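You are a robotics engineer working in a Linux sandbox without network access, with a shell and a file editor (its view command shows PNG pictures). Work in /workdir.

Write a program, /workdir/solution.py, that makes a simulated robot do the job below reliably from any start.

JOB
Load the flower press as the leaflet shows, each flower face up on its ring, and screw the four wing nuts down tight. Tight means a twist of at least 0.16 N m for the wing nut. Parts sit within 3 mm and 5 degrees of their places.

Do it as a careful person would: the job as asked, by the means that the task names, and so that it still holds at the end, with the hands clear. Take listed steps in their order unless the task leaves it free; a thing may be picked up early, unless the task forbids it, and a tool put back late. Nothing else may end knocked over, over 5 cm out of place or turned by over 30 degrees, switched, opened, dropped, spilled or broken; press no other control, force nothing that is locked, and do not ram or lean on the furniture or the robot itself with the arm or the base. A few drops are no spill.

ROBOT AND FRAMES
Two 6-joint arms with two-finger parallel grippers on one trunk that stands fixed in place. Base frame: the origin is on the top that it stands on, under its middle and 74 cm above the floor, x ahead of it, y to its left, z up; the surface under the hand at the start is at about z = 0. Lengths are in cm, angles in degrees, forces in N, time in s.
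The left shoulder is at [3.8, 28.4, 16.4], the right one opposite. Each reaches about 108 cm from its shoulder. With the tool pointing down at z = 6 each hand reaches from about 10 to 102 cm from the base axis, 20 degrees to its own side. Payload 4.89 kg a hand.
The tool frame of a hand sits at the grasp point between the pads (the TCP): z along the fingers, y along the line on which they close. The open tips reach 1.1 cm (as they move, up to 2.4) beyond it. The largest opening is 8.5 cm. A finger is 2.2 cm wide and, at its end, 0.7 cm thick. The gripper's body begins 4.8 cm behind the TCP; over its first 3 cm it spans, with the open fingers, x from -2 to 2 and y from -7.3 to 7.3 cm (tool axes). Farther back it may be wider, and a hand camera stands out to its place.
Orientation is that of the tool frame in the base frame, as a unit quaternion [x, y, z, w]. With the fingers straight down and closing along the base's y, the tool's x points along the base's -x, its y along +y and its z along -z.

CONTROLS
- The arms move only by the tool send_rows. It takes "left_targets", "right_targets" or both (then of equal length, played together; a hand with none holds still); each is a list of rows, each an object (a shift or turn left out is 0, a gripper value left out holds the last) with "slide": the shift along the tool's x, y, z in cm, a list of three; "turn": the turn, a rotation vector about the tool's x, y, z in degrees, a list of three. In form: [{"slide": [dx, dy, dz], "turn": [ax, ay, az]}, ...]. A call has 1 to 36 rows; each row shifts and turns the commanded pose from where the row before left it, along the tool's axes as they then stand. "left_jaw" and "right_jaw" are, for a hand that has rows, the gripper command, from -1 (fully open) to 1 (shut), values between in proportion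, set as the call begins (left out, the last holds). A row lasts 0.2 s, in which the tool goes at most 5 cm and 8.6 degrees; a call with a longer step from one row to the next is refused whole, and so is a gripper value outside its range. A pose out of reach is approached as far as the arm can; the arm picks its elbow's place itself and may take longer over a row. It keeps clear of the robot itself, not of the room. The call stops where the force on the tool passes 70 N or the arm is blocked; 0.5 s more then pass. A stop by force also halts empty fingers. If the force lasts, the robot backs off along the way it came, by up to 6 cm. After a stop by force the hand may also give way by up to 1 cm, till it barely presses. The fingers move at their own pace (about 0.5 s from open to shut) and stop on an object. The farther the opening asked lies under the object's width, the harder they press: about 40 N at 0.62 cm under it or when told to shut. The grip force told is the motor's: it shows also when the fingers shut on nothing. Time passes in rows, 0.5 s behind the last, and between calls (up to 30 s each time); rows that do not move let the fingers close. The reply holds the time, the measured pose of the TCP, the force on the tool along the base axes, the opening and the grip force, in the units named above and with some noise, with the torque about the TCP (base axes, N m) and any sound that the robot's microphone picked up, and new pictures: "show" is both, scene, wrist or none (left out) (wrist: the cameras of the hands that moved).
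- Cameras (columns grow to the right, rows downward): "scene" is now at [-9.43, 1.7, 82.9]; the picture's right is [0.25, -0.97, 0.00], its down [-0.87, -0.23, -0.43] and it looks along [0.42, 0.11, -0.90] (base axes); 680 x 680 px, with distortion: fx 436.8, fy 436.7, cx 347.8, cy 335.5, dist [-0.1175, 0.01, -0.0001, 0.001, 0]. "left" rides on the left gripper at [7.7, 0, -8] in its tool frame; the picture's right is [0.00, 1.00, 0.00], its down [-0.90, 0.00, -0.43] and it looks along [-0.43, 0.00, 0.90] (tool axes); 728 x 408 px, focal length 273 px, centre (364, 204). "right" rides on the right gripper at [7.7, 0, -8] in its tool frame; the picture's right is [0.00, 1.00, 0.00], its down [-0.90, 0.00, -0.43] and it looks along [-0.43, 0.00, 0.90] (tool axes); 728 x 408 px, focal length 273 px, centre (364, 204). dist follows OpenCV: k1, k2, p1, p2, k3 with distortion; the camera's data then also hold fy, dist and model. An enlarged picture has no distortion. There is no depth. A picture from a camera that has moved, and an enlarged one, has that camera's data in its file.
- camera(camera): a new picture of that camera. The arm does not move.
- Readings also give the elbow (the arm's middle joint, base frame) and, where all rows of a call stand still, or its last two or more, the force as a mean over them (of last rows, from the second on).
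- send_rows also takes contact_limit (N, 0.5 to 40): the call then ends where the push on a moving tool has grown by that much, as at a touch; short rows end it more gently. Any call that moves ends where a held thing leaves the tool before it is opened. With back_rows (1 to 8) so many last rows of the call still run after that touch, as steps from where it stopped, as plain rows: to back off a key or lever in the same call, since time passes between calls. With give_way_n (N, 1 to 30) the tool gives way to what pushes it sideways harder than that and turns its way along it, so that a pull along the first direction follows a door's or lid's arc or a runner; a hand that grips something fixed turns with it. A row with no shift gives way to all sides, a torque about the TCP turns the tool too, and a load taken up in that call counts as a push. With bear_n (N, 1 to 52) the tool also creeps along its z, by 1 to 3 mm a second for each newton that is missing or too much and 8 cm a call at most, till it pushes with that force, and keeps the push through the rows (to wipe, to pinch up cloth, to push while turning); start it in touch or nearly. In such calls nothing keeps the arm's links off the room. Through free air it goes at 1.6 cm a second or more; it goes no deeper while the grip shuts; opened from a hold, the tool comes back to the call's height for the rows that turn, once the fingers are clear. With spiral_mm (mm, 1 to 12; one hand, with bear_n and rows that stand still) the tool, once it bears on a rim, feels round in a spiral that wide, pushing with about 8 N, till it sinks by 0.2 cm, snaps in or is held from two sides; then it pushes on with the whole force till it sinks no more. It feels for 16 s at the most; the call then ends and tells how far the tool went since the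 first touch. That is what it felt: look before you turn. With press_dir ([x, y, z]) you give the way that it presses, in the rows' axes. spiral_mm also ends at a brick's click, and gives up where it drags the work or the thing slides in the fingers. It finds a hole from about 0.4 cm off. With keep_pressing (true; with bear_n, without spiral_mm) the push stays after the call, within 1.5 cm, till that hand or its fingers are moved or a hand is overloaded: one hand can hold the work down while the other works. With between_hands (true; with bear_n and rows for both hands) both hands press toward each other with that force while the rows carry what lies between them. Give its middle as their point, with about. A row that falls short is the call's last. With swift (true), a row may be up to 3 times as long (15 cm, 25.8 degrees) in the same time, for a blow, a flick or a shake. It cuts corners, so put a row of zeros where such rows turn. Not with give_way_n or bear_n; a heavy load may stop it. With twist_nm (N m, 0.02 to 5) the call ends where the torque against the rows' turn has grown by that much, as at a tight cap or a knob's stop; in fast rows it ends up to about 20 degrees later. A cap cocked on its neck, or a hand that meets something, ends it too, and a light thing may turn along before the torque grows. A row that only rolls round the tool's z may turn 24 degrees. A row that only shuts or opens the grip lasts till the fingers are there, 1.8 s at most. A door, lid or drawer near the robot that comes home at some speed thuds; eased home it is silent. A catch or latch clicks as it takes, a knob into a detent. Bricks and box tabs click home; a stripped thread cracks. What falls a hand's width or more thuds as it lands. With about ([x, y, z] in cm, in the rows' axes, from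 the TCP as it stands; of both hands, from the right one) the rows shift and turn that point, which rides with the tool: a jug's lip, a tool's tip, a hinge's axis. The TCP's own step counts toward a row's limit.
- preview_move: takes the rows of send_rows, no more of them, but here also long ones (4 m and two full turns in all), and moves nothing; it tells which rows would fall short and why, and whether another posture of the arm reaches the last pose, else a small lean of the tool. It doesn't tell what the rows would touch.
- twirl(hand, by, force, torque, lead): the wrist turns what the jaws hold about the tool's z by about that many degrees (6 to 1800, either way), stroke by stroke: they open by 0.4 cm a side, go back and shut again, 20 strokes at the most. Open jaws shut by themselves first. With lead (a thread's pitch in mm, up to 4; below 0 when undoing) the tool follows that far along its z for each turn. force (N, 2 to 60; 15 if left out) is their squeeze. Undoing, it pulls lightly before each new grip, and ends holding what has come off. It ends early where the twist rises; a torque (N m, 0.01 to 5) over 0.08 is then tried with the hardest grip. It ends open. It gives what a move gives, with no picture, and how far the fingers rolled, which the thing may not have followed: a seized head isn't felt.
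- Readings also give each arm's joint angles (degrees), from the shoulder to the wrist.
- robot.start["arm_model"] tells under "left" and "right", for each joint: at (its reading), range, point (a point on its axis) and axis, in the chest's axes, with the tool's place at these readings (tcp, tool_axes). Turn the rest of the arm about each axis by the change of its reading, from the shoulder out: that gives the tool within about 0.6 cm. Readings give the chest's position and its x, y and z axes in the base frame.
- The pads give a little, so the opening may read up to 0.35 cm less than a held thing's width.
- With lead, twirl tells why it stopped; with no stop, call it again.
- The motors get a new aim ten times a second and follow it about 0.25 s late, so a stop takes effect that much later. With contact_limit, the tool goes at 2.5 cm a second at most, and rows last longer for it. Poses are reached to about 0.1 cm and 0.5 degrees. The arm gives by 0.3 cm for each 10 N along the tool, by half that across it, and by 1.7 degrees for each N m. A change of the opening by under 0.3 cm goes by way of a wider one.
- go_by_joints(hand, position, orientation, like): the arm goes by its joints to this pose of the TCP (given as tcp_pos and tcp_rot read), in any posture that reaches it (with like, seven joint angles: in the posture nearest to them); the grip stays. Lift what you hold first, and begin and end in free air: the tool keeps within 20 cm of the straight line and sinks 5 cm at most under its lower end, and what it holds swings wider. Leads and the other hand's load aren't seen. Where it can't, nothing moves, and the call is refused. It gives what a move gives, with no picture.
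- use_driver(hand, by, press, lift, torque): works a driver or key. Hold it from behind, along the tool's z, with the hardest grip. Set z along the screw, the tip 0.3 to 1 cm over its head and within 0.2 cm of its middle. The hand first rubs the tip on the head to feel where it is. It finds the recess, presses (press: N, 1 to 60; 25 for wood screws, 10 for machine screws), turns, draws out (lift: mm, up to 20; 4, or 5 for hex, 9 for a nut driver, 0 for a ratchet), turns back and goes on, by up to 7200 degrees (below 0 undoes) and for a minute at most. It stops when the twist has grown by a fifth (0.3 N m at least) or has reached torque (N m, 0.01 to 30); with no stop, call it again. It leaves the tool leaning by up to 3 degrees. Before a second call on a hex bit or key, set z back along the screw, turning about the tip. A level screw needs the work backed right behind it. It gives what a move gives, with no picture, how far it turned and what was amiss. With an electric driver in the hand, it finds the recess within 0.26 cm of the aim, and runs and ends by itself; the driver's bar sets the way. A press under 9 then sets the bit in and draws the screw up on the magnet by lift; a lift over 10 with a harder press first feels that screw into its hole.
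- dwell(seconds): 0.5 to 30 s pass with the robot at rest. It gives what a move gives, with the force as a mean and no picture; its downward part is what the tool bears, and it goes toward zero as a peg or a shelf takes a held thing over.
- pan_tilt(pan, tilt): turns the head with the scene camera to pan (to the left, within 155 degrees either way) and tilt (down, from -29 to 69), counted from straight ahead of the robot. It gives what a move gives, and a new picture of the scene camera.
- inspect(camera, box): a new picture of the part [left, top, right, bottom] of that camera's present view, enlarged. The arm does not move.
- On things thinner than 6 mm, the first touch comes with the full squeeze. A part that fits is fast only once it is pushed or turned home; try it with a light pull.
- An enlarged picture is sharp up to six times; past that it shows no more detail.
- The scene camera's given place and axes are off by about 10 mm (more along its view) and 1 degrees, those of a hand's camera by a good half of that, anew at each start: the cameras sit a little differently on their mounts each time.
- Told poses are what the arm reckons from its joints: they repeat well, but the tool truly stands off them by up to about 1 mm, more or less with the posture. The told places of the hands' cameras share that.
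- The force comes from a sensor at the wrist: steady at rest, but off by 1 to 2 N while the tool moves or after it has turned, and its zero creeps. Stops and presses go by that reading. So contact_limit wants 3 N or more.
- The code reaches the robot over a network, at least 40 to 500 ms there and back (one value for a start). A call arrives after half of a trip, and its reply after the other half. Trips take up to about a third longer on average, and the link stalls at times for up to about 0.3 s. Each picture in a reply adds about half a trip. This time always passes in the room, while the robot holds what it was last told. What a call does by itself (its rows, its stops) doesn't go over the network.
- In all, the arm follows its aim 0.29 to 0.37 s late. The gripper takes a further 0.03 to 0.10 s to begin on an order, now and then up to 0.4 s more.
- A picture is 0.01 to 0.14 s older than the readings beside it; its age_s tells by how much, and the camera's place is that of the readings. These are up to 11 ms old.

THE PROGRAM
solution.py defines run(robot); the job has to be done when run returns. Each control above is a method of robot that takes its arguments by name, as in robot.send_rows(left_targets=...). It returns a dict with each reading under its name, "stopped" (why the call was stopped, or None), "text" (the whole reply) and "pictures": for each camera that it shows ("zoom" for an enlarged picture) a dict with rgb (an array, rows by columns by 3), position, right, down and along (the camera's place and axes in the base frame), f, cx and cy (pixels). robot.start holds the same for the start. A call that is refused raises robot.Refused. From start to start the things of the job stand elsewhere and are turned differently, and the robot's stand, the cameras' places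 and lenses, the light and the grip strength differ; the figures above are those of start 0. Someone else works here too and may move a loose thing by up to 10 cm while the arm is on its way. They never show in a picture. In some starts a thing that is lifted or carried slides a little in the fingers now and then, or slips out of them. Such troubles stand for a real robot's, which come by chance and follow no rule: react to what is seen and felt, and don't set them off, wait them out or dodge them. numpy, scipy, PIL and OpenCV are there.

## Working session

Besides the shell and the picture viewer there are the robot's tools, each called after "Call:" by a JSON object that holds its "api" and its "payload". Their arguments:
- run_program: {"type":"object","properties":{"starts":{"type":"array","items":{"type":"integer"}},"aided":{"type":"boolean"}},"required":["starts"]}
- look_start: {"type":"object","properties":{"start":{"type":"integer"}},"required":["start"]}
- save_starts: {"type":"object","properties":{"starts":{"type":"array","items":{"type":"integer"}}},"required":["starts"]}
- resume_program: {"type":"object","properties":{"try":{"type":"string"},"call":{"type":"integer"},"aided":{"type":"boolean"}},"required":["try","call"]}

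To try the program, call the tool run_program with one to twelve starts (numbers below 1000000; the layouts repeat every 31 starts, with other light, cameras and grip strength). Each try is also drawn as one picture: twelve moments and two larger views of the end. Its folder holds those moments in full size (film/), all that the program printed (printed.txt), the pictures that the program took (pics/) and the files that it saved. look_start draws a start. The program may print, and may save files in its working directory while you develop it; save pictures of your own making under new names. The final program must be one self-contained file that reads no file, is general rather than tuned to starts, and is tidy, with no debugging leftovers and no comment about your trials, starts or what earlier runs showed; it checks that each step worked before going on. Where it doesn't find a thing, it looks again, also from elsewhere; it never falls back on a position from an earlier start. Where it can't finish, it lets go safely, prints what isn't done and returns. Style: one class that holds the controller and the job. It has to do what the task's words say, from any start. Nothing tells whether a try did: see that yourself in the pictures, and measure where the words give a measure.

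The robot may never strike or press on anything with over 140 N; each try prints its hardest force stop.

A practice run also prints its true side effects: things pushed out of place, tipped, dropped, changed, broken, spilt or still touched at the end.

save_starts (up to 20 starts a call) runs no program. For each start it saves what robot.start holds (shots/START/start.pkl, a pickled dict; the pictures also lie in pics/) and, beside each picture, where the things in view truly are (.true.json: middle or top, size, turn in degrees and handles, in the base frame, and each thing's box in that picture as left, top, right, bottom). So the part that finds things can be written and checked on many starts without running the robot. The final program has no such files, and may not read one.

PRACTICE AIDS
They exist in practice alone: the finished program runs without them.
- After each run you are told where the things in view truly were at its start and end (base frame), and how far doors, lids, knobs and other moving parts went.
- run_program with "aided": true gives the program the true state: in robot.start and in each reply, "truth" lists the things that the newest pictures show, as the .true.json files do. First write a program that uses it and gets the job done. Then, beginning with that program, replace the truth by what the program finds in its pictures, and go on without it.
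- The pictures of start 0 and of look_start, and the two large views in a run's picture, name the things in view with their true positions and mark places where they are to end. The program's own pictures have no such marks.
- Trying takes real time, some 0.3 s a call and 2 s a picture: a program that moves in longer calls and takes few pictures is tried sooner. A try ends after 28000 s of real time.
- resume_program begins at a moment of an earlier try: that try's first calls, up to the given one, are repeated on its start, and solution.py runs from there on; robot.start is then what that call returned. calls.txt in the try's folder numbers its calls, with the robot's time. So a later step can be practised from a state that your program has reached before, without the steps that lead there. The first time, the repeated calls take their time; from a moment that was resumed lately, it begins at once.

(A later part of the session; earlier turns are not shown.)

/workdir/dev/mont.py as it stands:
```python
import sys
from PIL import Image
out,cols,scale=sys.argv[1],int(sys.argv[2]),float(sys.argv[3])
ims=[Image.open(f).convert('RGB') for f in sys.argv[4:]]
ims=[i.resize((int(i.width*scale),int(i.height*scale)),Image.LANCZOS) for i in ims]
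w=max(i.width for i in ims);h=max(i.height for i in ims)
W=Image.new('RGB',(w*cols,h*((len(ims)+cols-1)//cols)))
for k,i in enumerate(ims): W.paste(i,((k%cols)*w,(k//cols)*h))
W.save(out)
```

Call:
{"api": "resume_program", "payload": {"try": "runs/014_start0", "call": 53}}

```text
start 0: the program ran to its end; ended at 152 s after 19 calls; force stops 0; side effects: press bloom0 broken; picture: runs/020_start0/film.png
truly, at the start (base frame, cm): blotter pad middle [25.0, 32.4, 2.9], turned -75.0 degrees; blotter pad middle [25.8, 52.3, 2.9], turned -108.0 degrees; blotter pad middle [48.2, 42.5, 2.9], turned -101.0 degrees; daisy head middle [46.7, 19.1, 2.3], turned -91.0 degrees; daisy head middle [46.5, 11.9, 2.3], turned -91.0 degrees; daisy head middle [46.4, 4.7, 2.3], turned -91.0 degrees; daisy head middle [46.2, -2.5, 2.3], turned -91.0 degrees; gerbera head middle [46.1, -10.5, 2.3], turned -91.0 degrees; press top board middle [24.1, -7.6, 4.6], turned -68.0 degrees; washer middle [25.0, -22.2, 1.9], turned -90.0 degrees; washer middle [30.0, -22.2, 1.9], turned -90.0 degrees; washer middle [35.0, -22.2, 1.9], turned -90.0 degrees; washer middle [40.0, -22.2, 1.9], turned -90.0 degrees; wing nut middle [43.5, -34.9, 1.0], turned 174.0 degrees; wing nut middle [53.5, -26.6, 1.0], turned -13.0 degrees; wing nut middle [10.9, -22.8, 1.0], turned 160.0 degrees
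truly, at the end (base frame, cm): blotter pad middle [25.0, 32.4, 2.9], turned -75.0 degrees; blotter pad middle [25.8, 52.3, 2.9], turned -108.0 degrees; blotter pad middle [48.2, 42.5, 2.9], turned -101.0 degrees; daisy head middle [46.7, 19.0, 2.3], turned -91.0 degrees; daisy head middle [46.5, 11.9, 2.3], turned -91.0 degrees; daisy head middle [46.4, 4.7, 2.3], turned -91.0 degrees; daisy head middle [46.2, -2.5, 2.3], turned -91.0 degrees; gerbera head middle [46.1, -10.5, 2.3], turned -91.0 degrees; press top board middle [24.1, -7.6, 4.6], turned -68.0 degrees; washer middle [25.0, -22.2, 1.9], turned -90.0 degrees; washer middle [30.0, -22.2, 1.9], turned -90.0 degrees; washer middle [35.0, -22.2, 1.9], turned -90.0 degrees; washer middle [40.0, -22.2, 1.9], turned -90.0 degrees; wing nut middle [43.5, -34.9, 1.0], turned 174.0 degrees; wing nut middle [53.5, -26.6, 1.0], turned -13.0 degrees; wing nut middle [10.9, -22.8, 1.0], turned 160.0 degrees
t: 142.8
left_tcp_pos: [46.76, 18.96, 3.75]
left_tcp_rot: [-0.004, 1.0, -0.002, -0.002]
left_wrist_force: [0.5, 0.3, -0.2]
left_mean force: [0.73, 0.44, 0.47]
left_torque: [-0.05, 0.08, -0.01]
left_width: 3.77
left_finger_force: 0.0
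left_joint angles: [12.7, 12.9, 0.0, 126.7, 139.5, 89.7, 13.2]
left_elbow: [15.12, 39.2, 57.79]
right_tcp_pos: [16.12, -87.98, 33.73]
right_tcp_rot: [0.383, 0.924, 0.003, 0.003]
right_wrist_force: [0.2, 1.3, -0.8]
right_mean force: [0.15, 1.24, -0.63]
right_torque: [-0.16, 0.01, -0.01]
right_width: 8.53
right_finger_force: 0.0
right_joint angles: [-94.3, -5.4, 0.0, 96.5, 90.9, 89.6, -49.3]
right_elbow: [7.0, -37.98, 58.69]
left joints allow a turn about the tool's z of: [180.0, -160.0]
chest position: [0.0, -0.0, 16.41]
chest axes: [[1.0, 0.0, 0.0], [0.0, 1.0, 0.0], [0.0, 0.0, 1.0]]
head pan, tilt: [14.5, 64.4]
stopped in row 1 (left hand): the held thing left the tool; the commanded pose is now the measured one
['stopped', 'text', 't', 'left_tcp_pos', 'left_tcp_rot', 'left_wrist_force', 'left_torque', 'left_width', 'left_finger_force', 'left_joint angles', 'left_elbow', 'right_tcp_pos', 'right_tcp_rot', 'right_wrist_force', 'right_torque', 'right_width', 'right_finger_force', 'right_joint angles', 'right_elbow', 'chest position', 'chest axes', 'head pan, tilt', '4.69 times; it has an f, cx and cy of its own', 'pictures', 'arm_model', "left joints allow a turn about the tool's z of", '2.30 times; it has an f, cx and cy of its own', '2.63 times; it has an f, cx and cy of its own', '3.83 times; it has an f, cx and cy of its own', 'left_mean force', 'right_mean force', 'stopped in row 1 (left hand)']
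3.45 3.93 0.6 stopped in row 1 (left hand): the held thing left the tool; the commanded pose is now the measured one None
3.1 3.2 5.3 None None
2.7 3.07 14.1 None None
```

```bash
cd /workdir; python3 dev/mont.py /tmp/m.png 3 0.6 $(ls runs/020_start0/pics/*zoom.png | tail -6)
```

```text
(no output)
```

View /tmp/m.png

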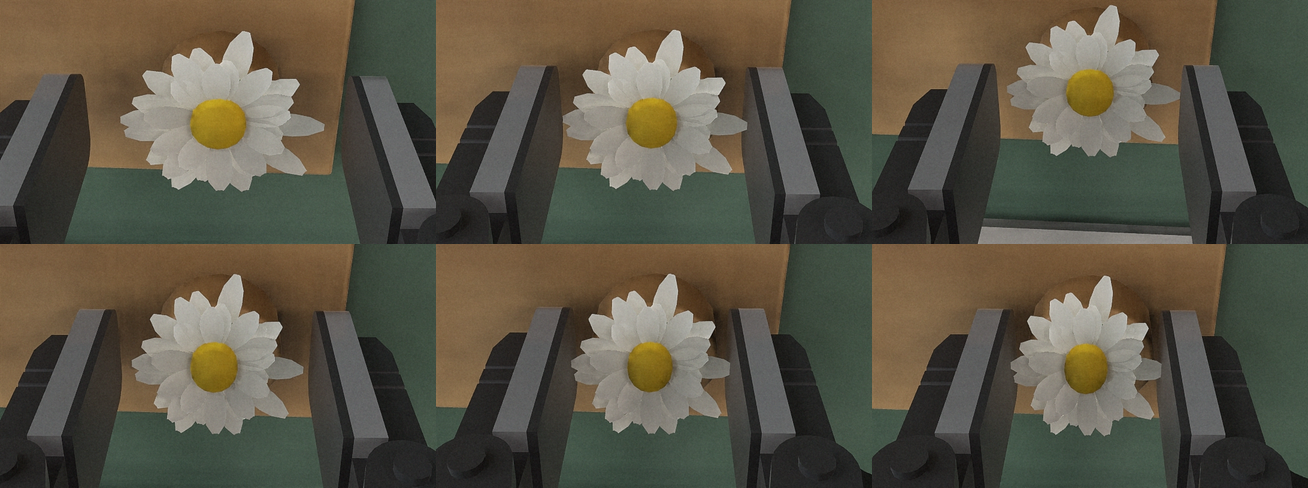

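```bash
cd /workdir; ls; ls src dev; wc -l src/*.py dev/*.py; ls runs | tail -30
```

```text
__pycache__
dev
pics
runs
shots
solution.py
src
start0
dev:
e1.py
e10.py
e2.py
e3.py
e4.py
e5.py
e6.py
e7.py
e8.py
e9.py
hooks.py
lib.py
m1.py
m2.py
m3.py
mk.sh
mont.py
o1.py
o2.py
o3.py
o4.py
o5.py
o6.py
o7.py
off.py
vis.py

src:
00_head.py
10_geom.py
15_clear.py
20_motion.py
30_vision.py
35_find.py
40_survey.py
50_pads.py
55_pick.py
   87 src/00_head.py
  133 src/10_geom.py
  120 src/15_clear.py
   79 src/20_motion.py
  207 src/30_vision.py
  113 src/35_find.py
  140 src/40_survey.py
  134 src/50_pads.py
  138 src/55_pick.py
   19 dev/e1.py
   15 dev/e10.py
   30 dev/e2.py
   12 dev/e3.py
   16 dev/e4.py
   48 dev/e5.py
    8 dev/e6.py
   18 dev/e7.py
   10 dev/e8.py
   12 dev/e9.py
   29 dev/hooks.py
   48 dev/lib.py
   44 dev/m1.py
   42 dev/m2.py
   18 dev/m3.py
    9 dev/mont.py
   24 dev/o1.py
   24 dev/o2.py
    2 dev/o3.py
   12 dev/o4.py
   13 dev/o5.py
   46 dev/o6.py
    6 dev/o7.py
   30 dev/off.py
   38 dev/vis.py
 1724 total
002_start4
003_start0
004_start0
005_start0
006_start1
007_start0
008_start0
009_start0
010_start0
011_start11
011_start12
011_start5
011_start7
012_start0
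012_start12
012_start5
013_start0
013_start12
014_start0
015_start0
016_start0
017_start0
018_start0
019_start0
020_start0
```

```bash
cd /workdir; cat src/00_head.py src/10_geom.py src/15_clear.py src/20_motion.py
```

```text
"""Loads the flower press: pad, daisies, pad, gerbera, pad, top board, washers, wing nuts."""
from functools import partial
from itertools import product
from types import SimpleNamespace

import cv2
import numpy as np
from scipy import ndimage
from scipy.optimize import least_squares
from scipy.spatial.transform import Rotation

UP = np.array([0.0, 0.0, 1.0])
ORIGIN = (0.0, 0.0, 0.0)
OTHER = {"left": "right", "right": "left"}
CORNERS = ((1, 1), (1, -1), (-1, -1), (-1, 1))

# Sizes of the parts, in cm.
BASE_HALF, BASE_TOP = 8.0, 1.8
BOLT_OFFSET, BOLT_TOP, BOLT_TIP_RADIUS = 6.2, 7.7, 0.3
BLOCK_HALF, BLOCK_TOP = 4.5, 2.5
PAD_HALF, PAD_SIDE_HALF, PAD_THICK = 7.4, 4.2, 0.7
RING_OFFSET, RING_RADIUS, MIDDLE_RING_RADIUS = 2.915, 2.245, 2.955
BOARD_HALF, BOARD_THICK, BOARD_RING_RADIUS = 8.0, 1.2, 4.09
FLOWER_THICK, FLOWER_TOP = 0.5, 2.5
NUT_TURN = 90
WASHER_RADIUS, WASHER_HOLE, WASHER_THICK, WASHER_TOP = 1.2, 0.42, 0.2, 2.0
BOSS_HEIGHT = 1.0
POT_RADIUS, POT_TOP = 7.0, 13.0
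LEAFLET_HALF, LEAFLET_LENGTH, LEAFLET_SLOPE = 21.0, 33.0, 54.0

# Parts that are gripped from above: their width between the fingers, how far under that the fingers are
# told to go, how far the finger tips reach below the face that is measured, and that face's usual heights.
GRIPS = {
    "daisy": SimpleNamespace(width=4.0, squeeze=0.2, depth=0.7, heights=(2.3, 0.3)),
    "gerbera": SimpleNamespace(width=5.5, squeeze=0.2, depth=0.7, heights=(2.3, 0.3)),
    "board": SimpleNamespace(width=3.0, squeeze=3.0, depth=-0.6, heights=(3.7, 1.2)),
    "washer": SimpleNamespace(width=2.4, squeeze=0.4, depth=0.6, heights=(2.0, 0.2)),
    "nut": SimpleNamespace(width=3.8, squeeze=0.5, depth=0.0, heights=(1.0, 1.8)),
}
# Pinching a pad: the openings of the fingers, and the slope in degrees at which it is carried.
SCOOP_OPENING, LOWER_OPENING, PAD_DEPTH, PAD_LIFT = 4.0, 2.8, 1.6, 24.0

# The room that each thing takes: middles and half sizes of boxes, from the middle of its upper face.
BOXES = {
    "stack": [((0, 0, -3), (8, 8, 3))],
    "bolts": [((6.2 * x, 6.2 * y, 3), (0.4, 0.4, 2.9)) for x, y in CORNERS],
    "pad": [((0, 0, -2), half) for half in ((7.4, 4.2, 2), (4.2, 7.4, 2), (6.2, 6.2, 2))],
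    "block": [((0, 0, -2), (4.5, 4.5, 2))],
    "board": [((0, 0, -2), (8, 8, 2)), ((0, 0, 1.5), (1.5, 1.5, 1.5))],
    "daisy": [((0, 0, -1.5), (2, 2, 1.5))],
    "gerbera": [((0, 0, -1.5), (2.7, 2.7, 1.5))],
    "washer": [((0, 0, -1), (1.2, 1.2, 1))],
    "nut": [((0, 0, 0), (1.9, 0.9, 1.5))],
    "pot": [((0, 0, -6), (7.5, 7.5, 8))],
    "leaflet": [((16.5, 0, -1), (17.5, 22, 1.5))],
    "wall": [((20, 0, 0), (20, 200, 200))],
}

# Colours are log(red / green) and log(blue / green).
TABLE_COLOUR = (-0.21, -0.16)
LIGHTER, DARKER, GREENER = (1, 1, 1), (-1, -1, -1), (-1, 1, 0)
# Which of x, y, z and the turns about them a fit may change.
LEVEL, FLOATING, FREE = [0, 1, 5], [0, 1, 2, 5], [0, 1, 2, 3, 4, 5]


class FlowerPress:
    """Controller and job. Poses are 4x4 matrices in the base frame, in cm."""

    def __init__(self, robot):
        self.robot = robot
        self.now = dict(robot.start)
        self.arms = {hand: self.read_arm(hand) for hand in ("left", "right")}
        self.things = []
        self.press = {}
        self.stack = self.bolts = None
        self.load = {hand: np.zeros((0, 4)) for hand in self.arms}
        pictures = robot.start["pictures"]
        self.mounts = {hand: np.linalg.inv(self.pose(hand)) @ self.told_pose(pictures[hand]) for hand in self.arms}
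        self.corrections = {camera: np.eye(4) for camera in pictures}
        self.gains = {camera: np.ones(3) for camera in pictures}
        for camera, picture in pictures.items():
            self.balance_colours(camera, picture)
        self.whole = {camera: self.view(camera, picture) for camera, picture in pictures.items()}
        self.models = self.make_models()
        self.finders = {"pad": self.find_pads, "board": self.find_boards, "daisy": self.find_daisies,
                        "gerbera": self.find_gerberas, "washer": self.find_washers, "nut": self.find_nuts}

    # ------------------------------------------------------------ geometry

    @staticmethod
    def frame(position=(0, 0, 0), rotation=None):
        pose = np.eye(4)
        pose[:3, 3] = position
        if rotation is not None:
            pose[:3, :3] = rotation
        return pose

    @staticmethod
    def spin(axis, degrees):
        return cv2.Rodrigues(np.asarray(axis, float) * np.radians(degrees))[0]

    @staticmethod
    def apply(pose, points):
        return np.asarray(points, float) @ pose[:3, :3].T + pose[:3, 3]

    @staticmethod
    def wrap(angle, period=360.0):
        return (angle + period / 2) % period - period / 2

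    @staticmethod
    def yaw_of(pose):
        return np.degrees(np.arctan2(pose[1, 0], pose[0, 0]))

    @staticmethod
    def angle_about(axis, start, end):
        start, end = start - axis * (axis @ start), end - axis * (axis @ end)
        return np.degrees(np.arctan2(axis @ np.cross(start, end), start @ end))

    @staticmethod
    def gap(start, end):
        """Distance and angle from one pose to another."""
        turn = Rotation.from_matrix(start[:3, :3].T @ end[:3, :3]).magnitude()
        return np.linalg.norm(end[:3, 3] - start[:3, 3]), np.degrees(turn)

    @staticmethod
    def coordinates(pose):
        """Position, and rotation vector in degrees."""
        return np.r_[pose[:3, 3], Rotation.from_matrix(pose[:3, :3]).as_rotvec(degrees=True)]

    def flat(self, position, yaw=0.0):
        return self.frame(position, self.spin(UP, yaw))

    def shifted(self, pose, shift):
        return self.frame(shift) @ pose

    def pointing_down(self, position, yaw=0.0, lean=0.0):
        """Tool pose with the fingers down; the camera looks toward yaw, more so with lean."""
        return self.frame(position, self.spin(UP, yaw) @ self.spin((0, 1, 0), 180 - lean))

    def between(self, start, end, share):
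        turn = Rotation.from_matrix(start[:3, :3].T @ end[:3, :3]).as_rotvec()
        return self.frame(start[:3, 3] + share * (end[:3, 3] - start[:3, 3]),
                          start[:3, :3] @ cv2.Rodrigues(turn * share)[0])

    @staticmethod
    def tip_reach(opening):
        """How far the finger tips stand beyond the TCP."""
        return 2.4 - 0.93 * (5.715 - np.sqrt(5.715 ** 2 - (opening / 2 - 0.5) ** 2))

    # ---------------------------------------------------------- kinematics

    def read_arm(self, hand):
        model = self.robot.start["arm_model"][hand]
        real = [i for i, axis in enumerate(model["axis"]) if any(axis)]
        chest = self.frame(self.now["chest position"], np.array(self.now["chest axes"]).T)
        axes = np.array(model["axis"])[real] @ chest[:3, :3].T
        axes /= np.linalg.norm(axes, axis=1, keepdims=True)
        points = self.apply(chest, np.array(model["point"])[real])
        tool_axes = Rotation.from_matrix(np.array(model["tool_axes"]).T).as_matrix()
        tool = chest @ self.frame(model["tcp"], tool_axes)
        wrist = points[5] + axes[5] * (axes[5] @ (points[4] - points[5]))
        elbow_cap = points[2] + axes[1] * (axes[1] @ (points[1] - points[2]))
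        outward = (points[4] - points[3]) / np.linalg.norm(points[4] - points[3])
        onward = (wrist - points[4]) / np.linalg.norm(wrist - points[4])
        links = [(0, points[0], points[1] + 0.1 * (points[1] - points[0]), 6.5),
                 (1, points[1], elbow_cap, 6.0), (2, points[2], points[3], 4.5),
                 (3, points[3] - 4 * outward, points[4], 4.2), (4, points[4] - 4 * onward, wrist, 4.2),
                 (5, wrist - 4 * tool[:3, 2], tool[:3, 3] - 11.5 * tool[:3, 2], 4.0)]
        return SimpleNamespace(real=real, at=np.array(model["at"])[real], axes=axes, points=points, tool=tool,
                               limits=np.array(model["range"])[real], wrist=wrist, links=links)

    def joints(self, hand):
        return np.array(self.now[hand + "_joint angles"], float)[self.arms[hand].real]

    def link_moves(self, hand, joints):
        arm, move, moves = self.arms[hand], np.eye(4), []
        for axis, point, turn in zip(arm.axes, arm.points, joints - arm.at):
            rotation = self.spin(axis, turn)
            move = move @ self.frame(point - rotation @ point, rotation)
            moves.append(move)
        return moves

    def forward(self, hand, joints):
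        return self.link_moves(hand, joints)[-1] @ self.arms[hand].tool

    def inverse(self, hand, pose):
        """Joint angles for a tool pose in the elbow-up posture, or None where there are none."""
        arm = self.arms[hand]
        foot, normal = arm.points[0], arm.axes[1]
        move = pose @ np.linalg.inv(arm.tool)
        wrist = self.apply(move, arm.wrist) - foot
        offset, radius = (arm.wrist - foot) @ normal, np.hypot(*wrist[:2])
        if radius < abs(offset) + 2.5:
            return None
        pan = self.angle_about(UP, normal, wrist) + np.degrees(np.arccos(offset / radius))
        rotation = self.spin(UP, -pan) @ move[:3, :3]
        roll_axis = rotation @ arm.axes[5]
        if abs(roll_axis @ normal) > 0.96:
            return None
        pitch = self.angle_about(normal, np.cross(normal, arm.axes[5]), np.cross(normal, roll_axis))
        pitched = self.spin(normal, pitch)
        swing = self.angle_about(pitched @ arm.axes[4], pitched @ arm.axes[5], roll_axis)
        swung = pitched @ self.spin(arm.axes[4], swing)
        roll = self.angle_about(roll_axis, swung @ arm.tool[:3, 0], rotation @ arm.tool[:3, 0])
        end = foot + self.spin(UP, -pan) @ wrist + pitched @ (arm.points[3] - arm.wrist)
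        upper, fore, span = (v - normal * (v @ normal) for v in (
            arm.points[2] - arm.points[1], arm.points[3] - arm.points[2], end - arm.points[1]))
        cosine = (span @ span - upper @ upper - fore @ fore) / (2 * np.linalg.norm(upper) * np.linalg.norm(fore))
        if abs(cosine) > 0.97:
            return None
        bent = self.angle_about(normal, upper, fore)
        bend = np.sign(bent) * np.degrees(np.arccos(cosine)) - bent
        lift = self.angle_about(normal, upper + self.spin(normal, bend) @ fore, span)
        turns = np.array([pan * arm.axes[0][2], lift, bend * np.sign(arm.axes[2] @ normal),
                          (pitch - lift - bend) * np.sign(arm.axes[3] @ normal), swing, roll])
        middle = arm.limits.mean(axis=1)
        joints = middle + self.wrap(arm.at + turns - middle)
        inside = (joints > arm.limits[:, 0] + 4) & (joints < arm.limits[:, 1] - 4)
        return joints if inside.all() else None

    # ----------------------------------------------------------- clearance

    def boxes(self, ignore):
        """Moves into the frames of the things' boxes, and the boxes' half sizes."""
        boxes = [(np.linalg.inv(thing.pose @ self.frame(middle)), half) for thing in self.things
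                 if not any(thing is other for other in ignore) for middle, half in BOXES[thing.kind]]
        boxes.append((self.frame((0, 0, 50)), (200, 200, 50 - 3 * any(other == "table" for other in ignore))))
        return [np.array(part) for part in zip(*boxes)]

    def spheres(self, hand, joints, opening):
        """Rows of x, y, z, radius that cover the upper arm, the rest of the arm, and the hand with its load."""
        arm, moves, parts = self.arms[hand], self.link_moves(hand, joints), []
        for link, start, end, radius in arm.links:
            points = np.linspace(start, end, int(np.linalg.norm(end - start) / 3) + 2)
            parts.append(np.c_[self.apply(moves[link], points), np.full(len(points), radius)])
        half = opening / 2
        tool = [(0, 0, -7.5, 2.8), (7.7, 0, -8.5, 2.4), (5, 0, -10.5, 2.0)]
        for side in (-1, 1):
            tool += [(0, side * (4.5 + opening / 10), -6.5, 2.0), (0, side * (half + 1.2), -3.0, 1.5),
                     (0, side * (half + 0.3), self.tip_reach(opening) - 1.2, 1.1)]
        tool = np.vstack([tool, self.load[hand]])
        tool[:, :3] = self.apply(moves[-1] @ arm.tool, tool[:, :3])
        return np.vstack(parts[:2]), np.vstack(parts[2:]), tool

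    @staticmethod
    def sphere_gap(first, second):
        distance = np.linalg.norm(first[:, None, :3] - second[None, :, :3], axis=2)
        return (distance - first[:, None, 3] - second[None, :, 3]).min()

    def clearance(self, hand, poses, opening=None, ignore=(), give_up=-np.inf):
        """Least gap between the arm and all else over a run of poses; -inf if it can't follow them."""
        opening = self.width(hand) if opening is None else opening
        other = OTHER[hand]
        others = np.vstack(self.spheres(other, self.joints(other), self.width(other)))
        if any(item == "other hand" for item in ignore):
            others = others[:1]
        posts = np.array([(*foot[:2], z, radius) for foot, radius, top in (
            (self.arms[hand].points[0], 7.0, 18), (self.arms[other].points[0], 7.0, 18), ((0, 0), 5.0, 80))
            for z in range(2, top, 4)])
        into, halves = self.boxes(ignore)
        least, last = np.inf, None
        for pose in poses:
            joints = self.inverse(hand, pose)
            if joints is None or (last is not None and np.abs(joints - last).max() > 45):
                return -np.inf
            last = joints
            upper, arm, tool = self.spheres(hand, joints, opening)
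            moving = np.vstack([arm, tool])
            far_end = np.vstack([arm[-12:], tool])
            least = min(least, self.sphere_gap(np.vstack([upper, moving]), others) - 1.5,
                        self.sphere_gap(far_end, np.vstack([posts, upper])) - 1.0,
                        self.sphere_gap(np.vstack([upper, arm]), posts[posts[:, 3] < 6]) - 1.0)
            out = np.abs(moving[:, :3] @ into[:, :3, :3].transpose(0, 2, 1) + into[:, None, :3, 3]) - halves[:, None]
            distance = np.linalg.norm(np.maximum(out, 0), axis=2) + np.minimum(out.max(axis=2), 0)
            least = min(least, (distance - moving[:, 3]).min())
            if least <= give_up:
                break
        return least

    def line(self, *poses):
        """Poses at short steps along straight lines through the given ones."""
        steps = [poses[0]]
        for start, end in zip(poses, poses[1:]):
            distance, angle = self.gap(start, end)
            count = int(max(distance / 3, angle / 7)) + 1
            steps += [self.between(start, end, (i + 1) / count) for i in range(count)]
        return steps

    def sweep(self, hand, start, end):
        """Poses on the way that turns all joints evenly from one pose to another."""
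        first, last = self.inverse(hand, start), self.inverse(hand, end)
        if first is None or last is None:
            return [start, end]
        count = int(max(np.abs(last - first).max() / 6, self.gap(start, end)[0] / 3.5)) + 1
        errors = [np.linalg.inv(self.forward(hand, joints)) @ pose for joints, pose in ((first, start), (last, end))]
        return [self.forward(hand, first + share * (last - first)) @ self.between(*errors, share)
                for share in np.linspace(0, 1, count + 1)]

    def detours(self, hand, start, goal):
        """Runs of poses from start to goal, from the most direct to the highest and widest."""
        foot = self.arms[hand].points[0]
        for wide, height in sorted(product((0, 10, 20), (0, 14, 20, 27, 36)), key=sum):
            first, last = (self.shifted(pose, UP * max(0, height - pose[2, 3])) for pose in (start, goal))
            for way in (self.line, partial(self.sweep, hand)):
                middle = way(first, last)
                if wide:
                    halfway = middle[len(middle) // 2]
                    outward = (halfway[:3, 3] - foot) * (1, 1, 0)
                    halfway = self.shifted(halfway, outward * wide / np.linalg.norm(outward))
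                    middle = way(first, halfway) + way(halfway, last)[1:]
                yield self.line(start, first)[:-1] + middle + self.line(last, goal)[1:]
        ends = [self.shifted(pose, UP * max(0, 14 - pose[2, 3])) for pose in (start, goal)]
        joints = [self.inverse(hand, pose) for pose in ends]
        if joints[0] is not None and joints[1] is not None:
            for offset in np.random.default_rng(0).normal(0, 25, (60, 6)):
                via = self.forward(hand, np.mean(joints, axis=0) + offset)
                if via[2, 3] > 15:
                    yield (self.line(start, ends[0])[:-1] + self.sweep(hand, ends[0], via)[:-1]
                           + self.sweep(hand, via, ends[1]) + self.line(ends[1], goal)[1:])

    def route(self, hand, start, goal, opening=None, ignore=()):
        """A clear run of poses from start to goal, or None."""
        ends = [self.clearance(hand, [pose], opening, ignore) for pose in (start, goal)]
        if not np.isfinite(ends).all():
            return None
        ample, least, best = min(1.5, min(ends) - 0.2), min(0.2, min(ends) - 0.3), None
        for poses in self.detours(hand, start, goal):
            room = self.clearance(hand, poses, opening, ignore, least)
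            if room >= ample:
                return poses
            if room > least:
                least, best = room, poses
        return best

    def in_view(self, hand, pose, point):
        """How far the arm at a pose stays from the head camera's line of sight to a point."""
        camera = self.whole["scene"].told[:3, 3]
        sight = np.c_[np.linspace(point, camera, 30)[4:], np.zeros(26)]
        return self.sphere_gap(sight, np.vstack(self.spheres(hand, self.inverse(hand, pose), 1.0)[:2]))

    # -------------------------------------------------------------- motion

    def call(self, control, **arguments):
        reply = getattr(self.robot, control)(**arguments)
        self.now.update(reply)
        return reply

    def pose(self, hand):
        return self.frame(self.now[hand + "_tcp_pos"], Rotation.from_quat(self.now[hand + "_tcp_rot"]).as_matrix())

    def width(self, hand):
        return self.now[hand + "_width"]

    def rows(self, start, poses, step, swing):
        rows = []
        for end in poses:
            distance, angle = self.gap(start, end)
            count = int(max(1, np.ceil(distance / step), np.ceil(angle / swing)))
            last = start
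            for i in range(1, count + 1):
                pose = self.between(start, end, i / count)
                change = np.linalg.inv(last) @ pose
                turn = Rotation.from_matrix(change[:3, :3]).as_rotvec(degrees=True)
                rows.append({"slide": change[:3, 3].tolist(), "turn": turn.tolist()})
                last = pose
            start = end
        return rows

    def move(self, hand, *poses, step=3.0, swing=8.0, opening=None, **options):
        """Takes the tool along straight lines through the poses; returns why it stopped, if it did."""
        rows = self.rows(self.pose(hand), poses, step, swing)
        if opening is not None:
            options[hand + "_jaw"] = self.jaw_value(opening)
        for first in range(0, len(rows), 36):
            stopped = self.call("send_rows", **{hand + "_targets": rows[first:first + 36]}, **options)["stopped"]
            if stopped:
                return stopped
        return None

    @staticmethod
    def jaw_value(opening):
        return float(np.clip(1 - opening / 4.25, -1, 1))

    def set_jaws(self, hand, opening):
        self.call("send_rows", **{hand + "_targets": [{}], hand + "_jaw": self.jaw_value(opening)})
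        return self.width(hand)

    def slide(self, hand, shift, step=1.0, **options):
        """Shifts the commanded pose along the base axes and leaves its orientation alone."""
        count = int(np.clip(np.ceil(np.linalg.norm(shift) / step), 1, 36))
        row = {"slide": (self.pose(hand)[:3, :3].T @ np.asarray(shift, float) / count).tolist()}
        return self.call("send_rows", **{hand + "_targets": [row] * count}, **options)["stopped"]

    def settle(self, hand, position, within=0.04, tries=5):
        """Nudges the TCP until it stands at position; the joints stick a little."""
        for _ in range(tries):
            error = np.asarray(position) - self.pose(hand)[:3, 3]
            if np.linalg.norm(error * (1, 1, 0.5)) <= within:
                return
            self.slide(hand, 0.8 * error)

    def travel(self, hand, goal, opening=None):
        """Goes to a pose in free air by a clear route."""
        widest = max(self.width(hand), opening or 0)
        poses = self.route(hand, self.pose(hand), goal, widest)
        if poses is None:
            raise RuntimeError(f"the {hand} hand has no clear way to {goal[:3, 3].round()}")
        kept = [pose for last, pose in zip(poses, poses[1:]) if max(self.gap(last, pose)) > 0.01] or [goal]
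        stopped = self.move(hand, *kept, step=4.5, swing=8.4, opening=opening)
        distance, angle = self.gap(self.pose(hand), goal)
        if stopped or distance > 1.0 or angle > 3:
            raise RuntimeError(f"the {hand} hand did not get to {goal[:3, 3].round()}: {stopped or 'fell short'}")

    def viewpoint(self, hand, target, height, yaw=0.0, slant=0.0):
        """Tool pose that puts the camera at a height, looking at target, slant degrees off the vertical."""
        axes = self.spin(UP, yaw) @ self.spin((0, 1, 0), 180 - slant) @ self.spin(UP, 90)
        position = np.asarray(target, float) - axes[:, 2] * (height - target[2]) / -axes[2, 2]
        return self.frame(position, axes) @ np.linalg.inv(self.mounts[hand] @ self.corrections[hand])
```

```bash
cd /workdir; cat src/30_vision.py src/35_find.py
```

```text
    # ------------------------------------------------------------ pictures

    @staticmethod
    def colours(rgb):
        """Lightness, redness and blueness, all as logarithms."""
        logs = np.log(rgb + 3)
        return logs.mean(axis=-1), logs[..., 0] - logs[..., 1], logs[..., 2] - logs[..., 1]

    def balance_colours(self, camera, picture):
        """Takes a camera's colour cast from the green table top."""
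        light, red, blue = self.colours(cv2.GaussianBlur(picture["rgb"].astype(np.float32), (0, 0), 1.0))
        green = (red < -0.08) & (blue < 0.1) & (blue - red < 0.25) & (light > 3.6)
        if green.mean() > 0.05:
            self.gains[camera] = np.exp([TABLE_COLOUR[0] - np.median(red[green]), 0,
                                         TABLE_COLOUR[1] - np.median(blue[green])])

    def told_pose(self, picture):
        axes = np.array([picture["right"], picture["down"], picture["along"]]).T
        return self.frame(picture["position"], Rotation.from_matrix(axes).as_matrix())

    def view(self, camera, picture):
        """A picture in balanced colours, with its camera's corrected pose."""
        rgb = cv2.GaussianBlur((picture["rgb"] * self.gains[camera]).astype(np.float32), (0, 0), 0.6)
        told = self.told_pose(picture)
        return SimpleNamespace(camera=camera, rgb=rgb, told=told, pose=told @ self.corrections[camera],
                               f=picture["f"], centre=np.array([picture["cx"], picture["cy"]]) - 0.5,
                               lens=picture.get("dist", (0, 0))[:2])

    def look(self, camera):
        self.whole[camera] = self.view(camera, self.call("camera", camera=camera)["pictures"][camera])
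        return self.whole[camera]

    def zoom(self, camera, middle, radius):
        """An enlarged picture of what lies within radius of a point."""
        whole = self.whole[camera]
        whole.pose = (whole.told if camera == "scene" else self.pose(camera) @ self.mounts[camera]) @ self.corrections[camera]
        size = np.array(whole.rgb.shape[1::-1])
        depth = self.apply(np.linalg.inv(whole.pose), middle)[2]
        half = size / size[1] * np.clip(whole.f * radius / depth, size[1] / 12, size[1] / 2)
        centre = np.clip(self.project(whole, middle), half, size - half)
        box = [int(round(value)) for value in (*(centre - half), *(centre + half))]
        return self.view(camera, self.call("inspect", camera=camera, box=box)["pictures"]["zoom"])

    def project(self, view, points):
        local = self.apply(np.linalg.inv(view.pose), points)
        plane = local[..., :2] / np.maximum(local[..., 2:], 1e-3)
        square = np.minimum((plane ** 2).sum(axis=-1, keepdims=True), 2.5)
        return view.f * plane * (1 + view.lens[0] * square + view.lens[1] * square ** 2) + view.centre

    def sample(self, view, points):
        """The colours at a 2-D array of places; nan outside the picture."""
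        pixels = np.clip(self.project(view, points), -9, 9999).astype(np.float32)
        return cv2.remap(view.rgb, pixels[..., 0], pixels[..., 1], cv2.INTER_LINEAR,
                         borderMode=cv2.BORDER_CONSTANT, borderValue=(np.nan,) * 3)

    def chart(self, view, pose, half, cell):
        """The picture laid out on the xy plane of pose, with a mask for each colour."""
        steps = np.arange(-round(half / cell), round(half / cell) + 1) * cell
        local = np.stack([*np.meshgrid(steps, steps, indexing="ij"), np.zeros((len(steps),) * 2)], axis=-1)
        places = self.apply(pose, local)
        light, red, blue = self.colours(self.sample(view, places))
        return SimpleNamespace(
            pose=pose, cell=cell, places=places, seen=np.isfinite(light), light=np.nan_to_num(light, nan=4.5),
            green=(red < -0.1) & (blue < -0.03) & (blue > -0.45) & (blue - red < 0.22),
            blue=(red < -0.1) & (blue - red >= 0.22),
            wood=(red > 0.1) & (red < 0.38) & (blue < -0.2) & (blue > -0.58),
            brown=(red >= 0.3) & (blue < -0.12) & (blue > -0.7),
            yellow=(blue <= -0.58) & (red < 0.4),
            brass=blue < -0.75,
            pink=(red > 0.65) & (blue > 0.1),
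            grey=(np.abs(red) < 0.11) & (blue > -0.17) & (blue < 0.13))

    def table_chart(self, view, height):
        """A coarse chart of what a picture shows of the level at that height."""
        axis, camera = view.pose[:3, 2], view.pose[:3, 3]
        middle = camera + axis * (camera[2] - height) / max(-axis[2], 0.5)
        return self.chart(view, self.flat((*middle[:2], height)), min(1.3 * camera[2], 62), 0.16)

    @staticmethod
    def grid(chart, half):
        steps = np.arange(-round(half / chart.cell), round(half / chart.cell) + 1) * chart.cell
        return np.meshgrid(steps, steps, indexing="ij")

    @staticmethod
    def cover(mask, shape):
        """For each cell, the mean of mask under a shape centred there."""
        return cv2.filter2D(mask.astype(np.float32), -1, shape.astype(np.float32) / shape.sum(),
                            borderType=cv2.BORDER_CONSTANT)

    def band(self, chart, mask, inner, outer):
        radius = np.hypot(*self.grid(chart, outer))
        return self.cover(mask, (radius >= inner) & (radius <= outer))

    @staticmethod
    def peaks(chart, score, least, apart):
        """Cells of the best scores, no two nearer than apart."""
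        score, found = score.copy(), []
        while score.max() > least and len(found) < 10:
            cell = np.unravel_index(score.argmax(), score.shape)
            found.append(cell)
            score[np.linalg.norm(chart.places - chart.places[cell], axis=2) < apart] = -np.inf
        return found

    def best_turns(self, chart, score_at, half, turns, least, apart):
        """Poses where score_at(x, y), given a turned grid, is best."""
        x, y = self.grid(chart, half)
        scores = np.array([score_at(x * np.cos(a) + y * np.sin(a), y * np.cos(a) - x * np.sin(a))
                           for a in np.radians(turns)])
        return [self.frame(chart.places[cell], chart.pose[:3, :3] @ self.spin(UP, turns[scores[:, *cell].argmax()]))
                for cell in self.peaks(chart, scores.max(axis=0), least, apart)]

    @staticmethod
    def dark_lines(chart):
        size = int(0.4 / chart.cell) * 2 + 1
        closed = cv2.morphologyEx(chart.light, cv2.MORPH_CLOSE, np.ones((size, size), np.uint8))
        return np.clip((closed - chart.light - 0.04) / 0.12, 0, 1)

    # ------------------------------------------------------- model fitting

    @staticmethod
    def circles(centres, radius, mix, depth=None, count=36):
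        """Model curve: a dark line, or with depth the rim of a part that thick (of a hole, if radius < 0).

        mix weighs red, green and blue so that the sum rises from the part to what lies behind it.
        """
        angles = np.linspace(0, 2 * np.pi, count, endpoint=False)
        normals = np.c_[np.cos(angles), np.sin(angles), np.zeros(count)]
        points = np.vstack([np.asarray(centre, float) + radius * normals for centre in centres])
        return SimpleNamespace(points=points, normals=np.tile(normals, (len(centres), 1)), mix=mix, depth=depth)

    def square(self, half, mix, depth):
        side = np.c_[np.full(20, half), np.linspace(0.8 - half, half - 0.8, 20), np.zeros(20)]
        turns = [self.spin(UP, 90 * k).T for k in range(4)]
        return SimpleNamespace(points=np.vstack([side @ turn for turn in turns]), mix=mix, depth=depth,
                               normals=np.vstack([np.tile(turn[0], (20, 1)) for turn in turns]))

    def make_models(self):
        """Curves that each part shows, in the frame of the middle of its upper face."""
        corners = np.c_[CORNERS, np.zeros(4)]
        return {
            "pad": [self.circles(corners * RING_OFFSET, RING_RADIUS, LIGHTER),
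                    self.circles([ORIGIN], MIDDLE_RING_RADIUS, LIGHTER)],
            "board": [self.circles([ORIGIN], BOARD_RING_RADIUS, LIGHTER, count=72),
                      self.square(BOARD_HALF, GREENER, BOARD_THICK)],
            "base": [self.square(BASE_HALF, GREENER, BASE_TOP)],
            "daisy": [self.circles([ORIGIN], 0.54, (0, 0, 1), 0)],
            "gerbera": [self.circles([ORIGIN], 0.8, (1, -1, 0), 0)],
            "washer": [self.circles([ORIGIN], WASHER_RADIUS, (0, 0, -1), WASHER_THICK, 48),
                       self.circles([ORIGIN], -WASHER_HOLE, (0, 0, -1), WASHER_THICK, 24)],
            "nut": [self.circles([ORIGIN], -0.4, DARKER, 0)],
        }

    def trace(self, view, model, pose, reach):
        """Searches across a model's curves; gives their points, normals and the rays to what was found."""
        steps = np.linspace(-reach, reach, 41)
        step, found = steps[1] - steps[0], [np.zeros((0, 3, 3))]
        camera = self.apply(np.linalg.inv(pose), view.pose[:3, 3])
        pixel = np.linalg.norm(camera) / view.f
        for curve in model:
            side_shows = ((camera - curve.points) * curve.normals).sum(axis=1) > 0
            points = curve.points - np.outer(side_shows, UP * (curve.depth or 0))
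            profiles = self.sample(view, self.apply(
                pose, points[:, None] + steps[:, None] * curve.normals[:, None])) @ np.array(curve.mix, float)
            seen = np.isfinite(profiles).all(axis=1)
            if not seen.any():
                continue
            order, blur = (2, max(0.05, pixel)) if curve.depth is None else (1, pixel)
            response = ndimage.gaussian_filter1d(profiles[seen], max(1.0, blur / step), axis=1, order=order,
                                                 mode="nearest")
            best = response[:, 1:-1].argmax(axis=1) + 1
            before, peak, after = (response[np.arange(len(best)), best + k] for k in (-1, 0, 1))
            offset = steps[best] + step * np.clip((before - after) / np.minimum(
                2 * (before - 2 * peak + after), -1e-9), -1, 1)
            points, normals = points[seen], curve.normals[seen]
            rays = self.apply(np.linalg.inv(view.pose) @ pose, points + offset[:, None] * normals)
            found.append(np.stack([points, normals, rays], axis=1)[peak > max(0.3 * np.percentile(peak, 70), 0)])
        return np.vstack(found).transpose(1, 0, 2)

    def misfit(self, traced, camera, pose):
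        """How far each traced point lies off its curve, in cm."""
        points, normals, rays = traced
        local = np.linalg.inv(pose) @ camera
        rays = rays @ local[:3, :3].T
        hits = local[:3, 3] + rays * ((points[:, 2] - local[2, 3]) / rays[:, 2])[:, None]
        return ((hits - points) * normals).sum(axis=1)

    def nudged(self, pose, change):
        """pose after a shift (cm) and a turn (degrees) along its own axes."""
        return pose @ self.frame(change[:3], cv2.Rodrigues(np.radians(change[3:6]))[0])

    def fit(self, views, name, pose, free=LEVEL, reaches=(0.7, 0.4, 0.2, 0.15)):
        """Fits a model's pose to pictures; also gives the share of its curves that was found there."""
        model, free = self.models[name], np.eye(6)[free]
        for reach in reaches:
            traces = [self.trace(view, model, pose, reach) for view in views]
            if sum(len(traced[0]) for traced in traces) < 12:
                return pose, 0.0

            def errors(change):
                moved = self.nudged(pose, change @ free)
                return np.concatenate([self.misfit(traced, view.pose, moved) for traced, view in zip(traces, views)])

            solved = least_squares(errors, np.zeros(len(free)), loss="cauchy", f_scale=reach / 6, max_nfev=25)
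            pose = self.nudged(pose, solved.x @ free)
        total = len(views) * sum(len(curve.points) for curve in model)
        return pose, (np.abs(solved.fun) < reaches[-1] / 3).sum() / total

    # ------------------------------------------------------------- finders

    def find_rings(self, chart):
        """Rough poses of the ring patterns of pads in a chart."""
        blue = self.band(chart, chart.blue, 0, 6.5) > 0.55
        lines = cv2.GaussianBlur(self.dark_lines(chart), (0, 0), 1.0)

        def score(x, y):
            rings = np.abs(np.hypot(np.abs(x) - RING_OFFSET, np.abs(y) - RING_OFFSET) - RING_RADIUS) < 0.15
            return (self.cover(lines, rings) - self.cover(lines, np.hypot(x, y) < 6)) * blue

        return self.best_turns(chart, score, 6, range(0, 90, 6), 0.08, 9)

    def find_pads(self, view, height=BLOCK_TOP + PAD_THICK):
        """Poses of the upper faces of pads that lie near that height."""
        fits = [self.fit([view], "pad", pose, FLOATING) for pose in self.find_rings(self.table_chart(view, height))]
        return [pose for pose, share in fits if share > 0.55]

    def find_boards(self, view, height=BLOCK_TOP + BOARD_THICK):
        chart = self.table_chart(view, height)
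        lines = self.dark_lines(chart)
        ring = self.band(chart, lines, BOARD_RING_RADIUS - 0.2, BOARD_RING_RADIUS + 0.2)
        score = (ring - self.band(chart, lines, 4.7, 6)) * (self.band(chart, chart.wood, 4.7, 7.5) > 0.6)
        fits = []
        for cell in self.peaks(chart, score, 0.12, 9):
            near = self.chart(view, self.flat(chart.places[cell]), 11.5, 0.16)
            x, y = self.grid(near, 11.5)
            turns = np.radians(np.arange(0, 90, 2))
            inside = [near.wood[np.maximum(np.abs(x * np.cos(a) + y * np.sin(a)),
                                           np.abs(y * np.cos(a) - x * np.sin(a))) < BOARD_HALF].mean() for a in turns]
            pose = self.flat(chart.places[cell], np.degrees(turns[np.argmax(inside)]))
            fits.append(self.fit([view], "board", pose, FLOATING))
        return [pose for pose, share in fits if share > 0.5]

    def find_bases(self, view):
        chart = self.table_chart(view, BASE_TOP)
        plain = self.band(chart, self.dark_lines(chart), 0, 4.5) < 0.03

        def score(x, y):
            size = np.maximum(np.abs(x), np.abs(y))
            return plain * (self.cover(chart.wood, size < BASE_HALF - 0.3)
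                            + self.cover(chart.green, (size > BASE_HALF + 0.5) & (size < BASE_HALF + 1.5)) / 2)

        poses = self.best_turns(chart, score, 13.5, range(-45, 45, 4), 1.1, 12)
        fits = [self.fit([view], "base", pose, FLOATING, (1.0, 0.6, 0.4, 0.3)) for pose in poses]
        return [pose for pose, share in fits if share > 0.4]

    @staticmethod
    def paper(chart):
        """Mask of the leaflet with its drawings, and of the wall."""
        bright = chart.grey & (chart.light > np.median(chart.light[chart.green]) + 0.1 if chart.green.any() else True)
        labels, _ = ndimage.label(ndimage.binary_closing(bright, iterations=int(0.35 / chart.cell)))
        large = np.bincount(labels.ravel()) * chart.cell ** 2 > 80
        large[0] = False
        rest, _ = ndimage.label(~large[labels] & chart.seen)
        table = np.bincount(rest.ravel(), chart.green.ravel()) * chart.cell ** 2 > 15
        table[0] = False
        return ~table[rest] & chart.seen

    def find_daisies(self, view, height=FLOWER_TOP):
        chart = self.table_chart(view, height)
        score = np.minimum(self.band(chart, chart.yellow, 0, 0.4), self.band(chart, chart.grey, 0.85, 1.4))
        score -= self.band(chart, chart.grey, 2.3, 3.0)
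        return [self.flat(chart.places[cell]) for cell in self.peaks(chart, score, 0.45, 3)]

    def find_gerberas(self, view, height=FLOWER_TOP):
        chart = self.table_chart(view, height)
        score = self.band(chart, chart.pink, 1.0, 2.3) - self.band(chart, chart.pink, 3.0, 3.6)
        return [self.flat(chart.places[cell]) for cell in self.peaks(chart, score, 0.6, 4)]

    def find_washers(self, view, height=WASHER_TOP):
        chart = self.table_chart(view, height)
        ground = chart.green | chart.wood | chart.brown | chart.blue
        score = (np.minimum(self.band(chart, chart.grey, 0.6, 1.0), self.band(chart, ground, 1.6, 2.1))
                 - self.band(chart, chart.yellow, 0, 0.5))
        ring = self.band(chart, chart.light, 0.6, 1.0)
        score *= ring > np.maximum(self.band(chart, chart.light, 0, 0.2) + 0.08,
                                   self.band(chart, chart.light, 1.6, 2.1) + 0.15)
        score *= self.band(chart, chart.light ** 2, 0.6, 1.0) - ring ** 2 < 0.15 ** 2
        return [self.flat(chart.places[cell]) for cell in self.peaks(chart, score, 0.65, 2.2)]

    def find_nuts(self, view, height=BOSS_HEIGHT):
        chart = self.table_chart(view, height)
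        yellow = chart.yellow & (self.band(chart, chart.grey, 0, 1.5) < 0.45)
        labels, count = ndimage.label(ndimage.binary_dilation(yellow, iterations=2))
        poses = []
        for label in range(1, count + 1):
            blob = yellow & (labels == label)
            places = chart.places[blob]
            if 1.0 < len(places) * chart.cell ** 2 < 9 and chart.brass[blob].mean() > 0.15:
                wings = np.linalg.eigh(np.cov(places[:, :2].T))[1][:, 1]
                poses.append(self.flat(places.mean(axis=0), np.degrees(np.arctan2(wings[1], wings[0]))))
        return poses

    def find_pots(self, view):
        chart = self.table_chart(view, POT_TOP)
        score = self.band(chart, chart.brown, 0, POT_RADIUS)
        return [self.flat(chart.places[cell]) for cell in self.peaks(chart, score, 0.85, 3 * POT_RADIUS)]

    def find_leaflets(self, view):
        """Poses of the leaflet's face, from the middle of its foot line."""
        chart = self.table_chart(view, 0)
        paper = self.paper(chart)

        def score(x, y):
            behind, within = (x > 0) & (x < 2), np.abs(y) < LEAFLET_HALF
            ends = behind & ~within & (np.abs(y) < LEAFLET_HALF + 4)
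            return (self.cover(paper, behind & within) + self.cover(chart.green, ends) / 2
                    + self.cover(chart.green | chart.wood | chart.brown, (x > -2) & (x <= 0) & within))

        feet = self.best_turns(chart, score, LEAFLET_HALF + 4, range(-24, 25, 2), 1.8, 200)
        return [self.nudged(foot, (0, 0, 0, 0, -LEAFLET_SLOPE, 0)) for foot in feet]
```

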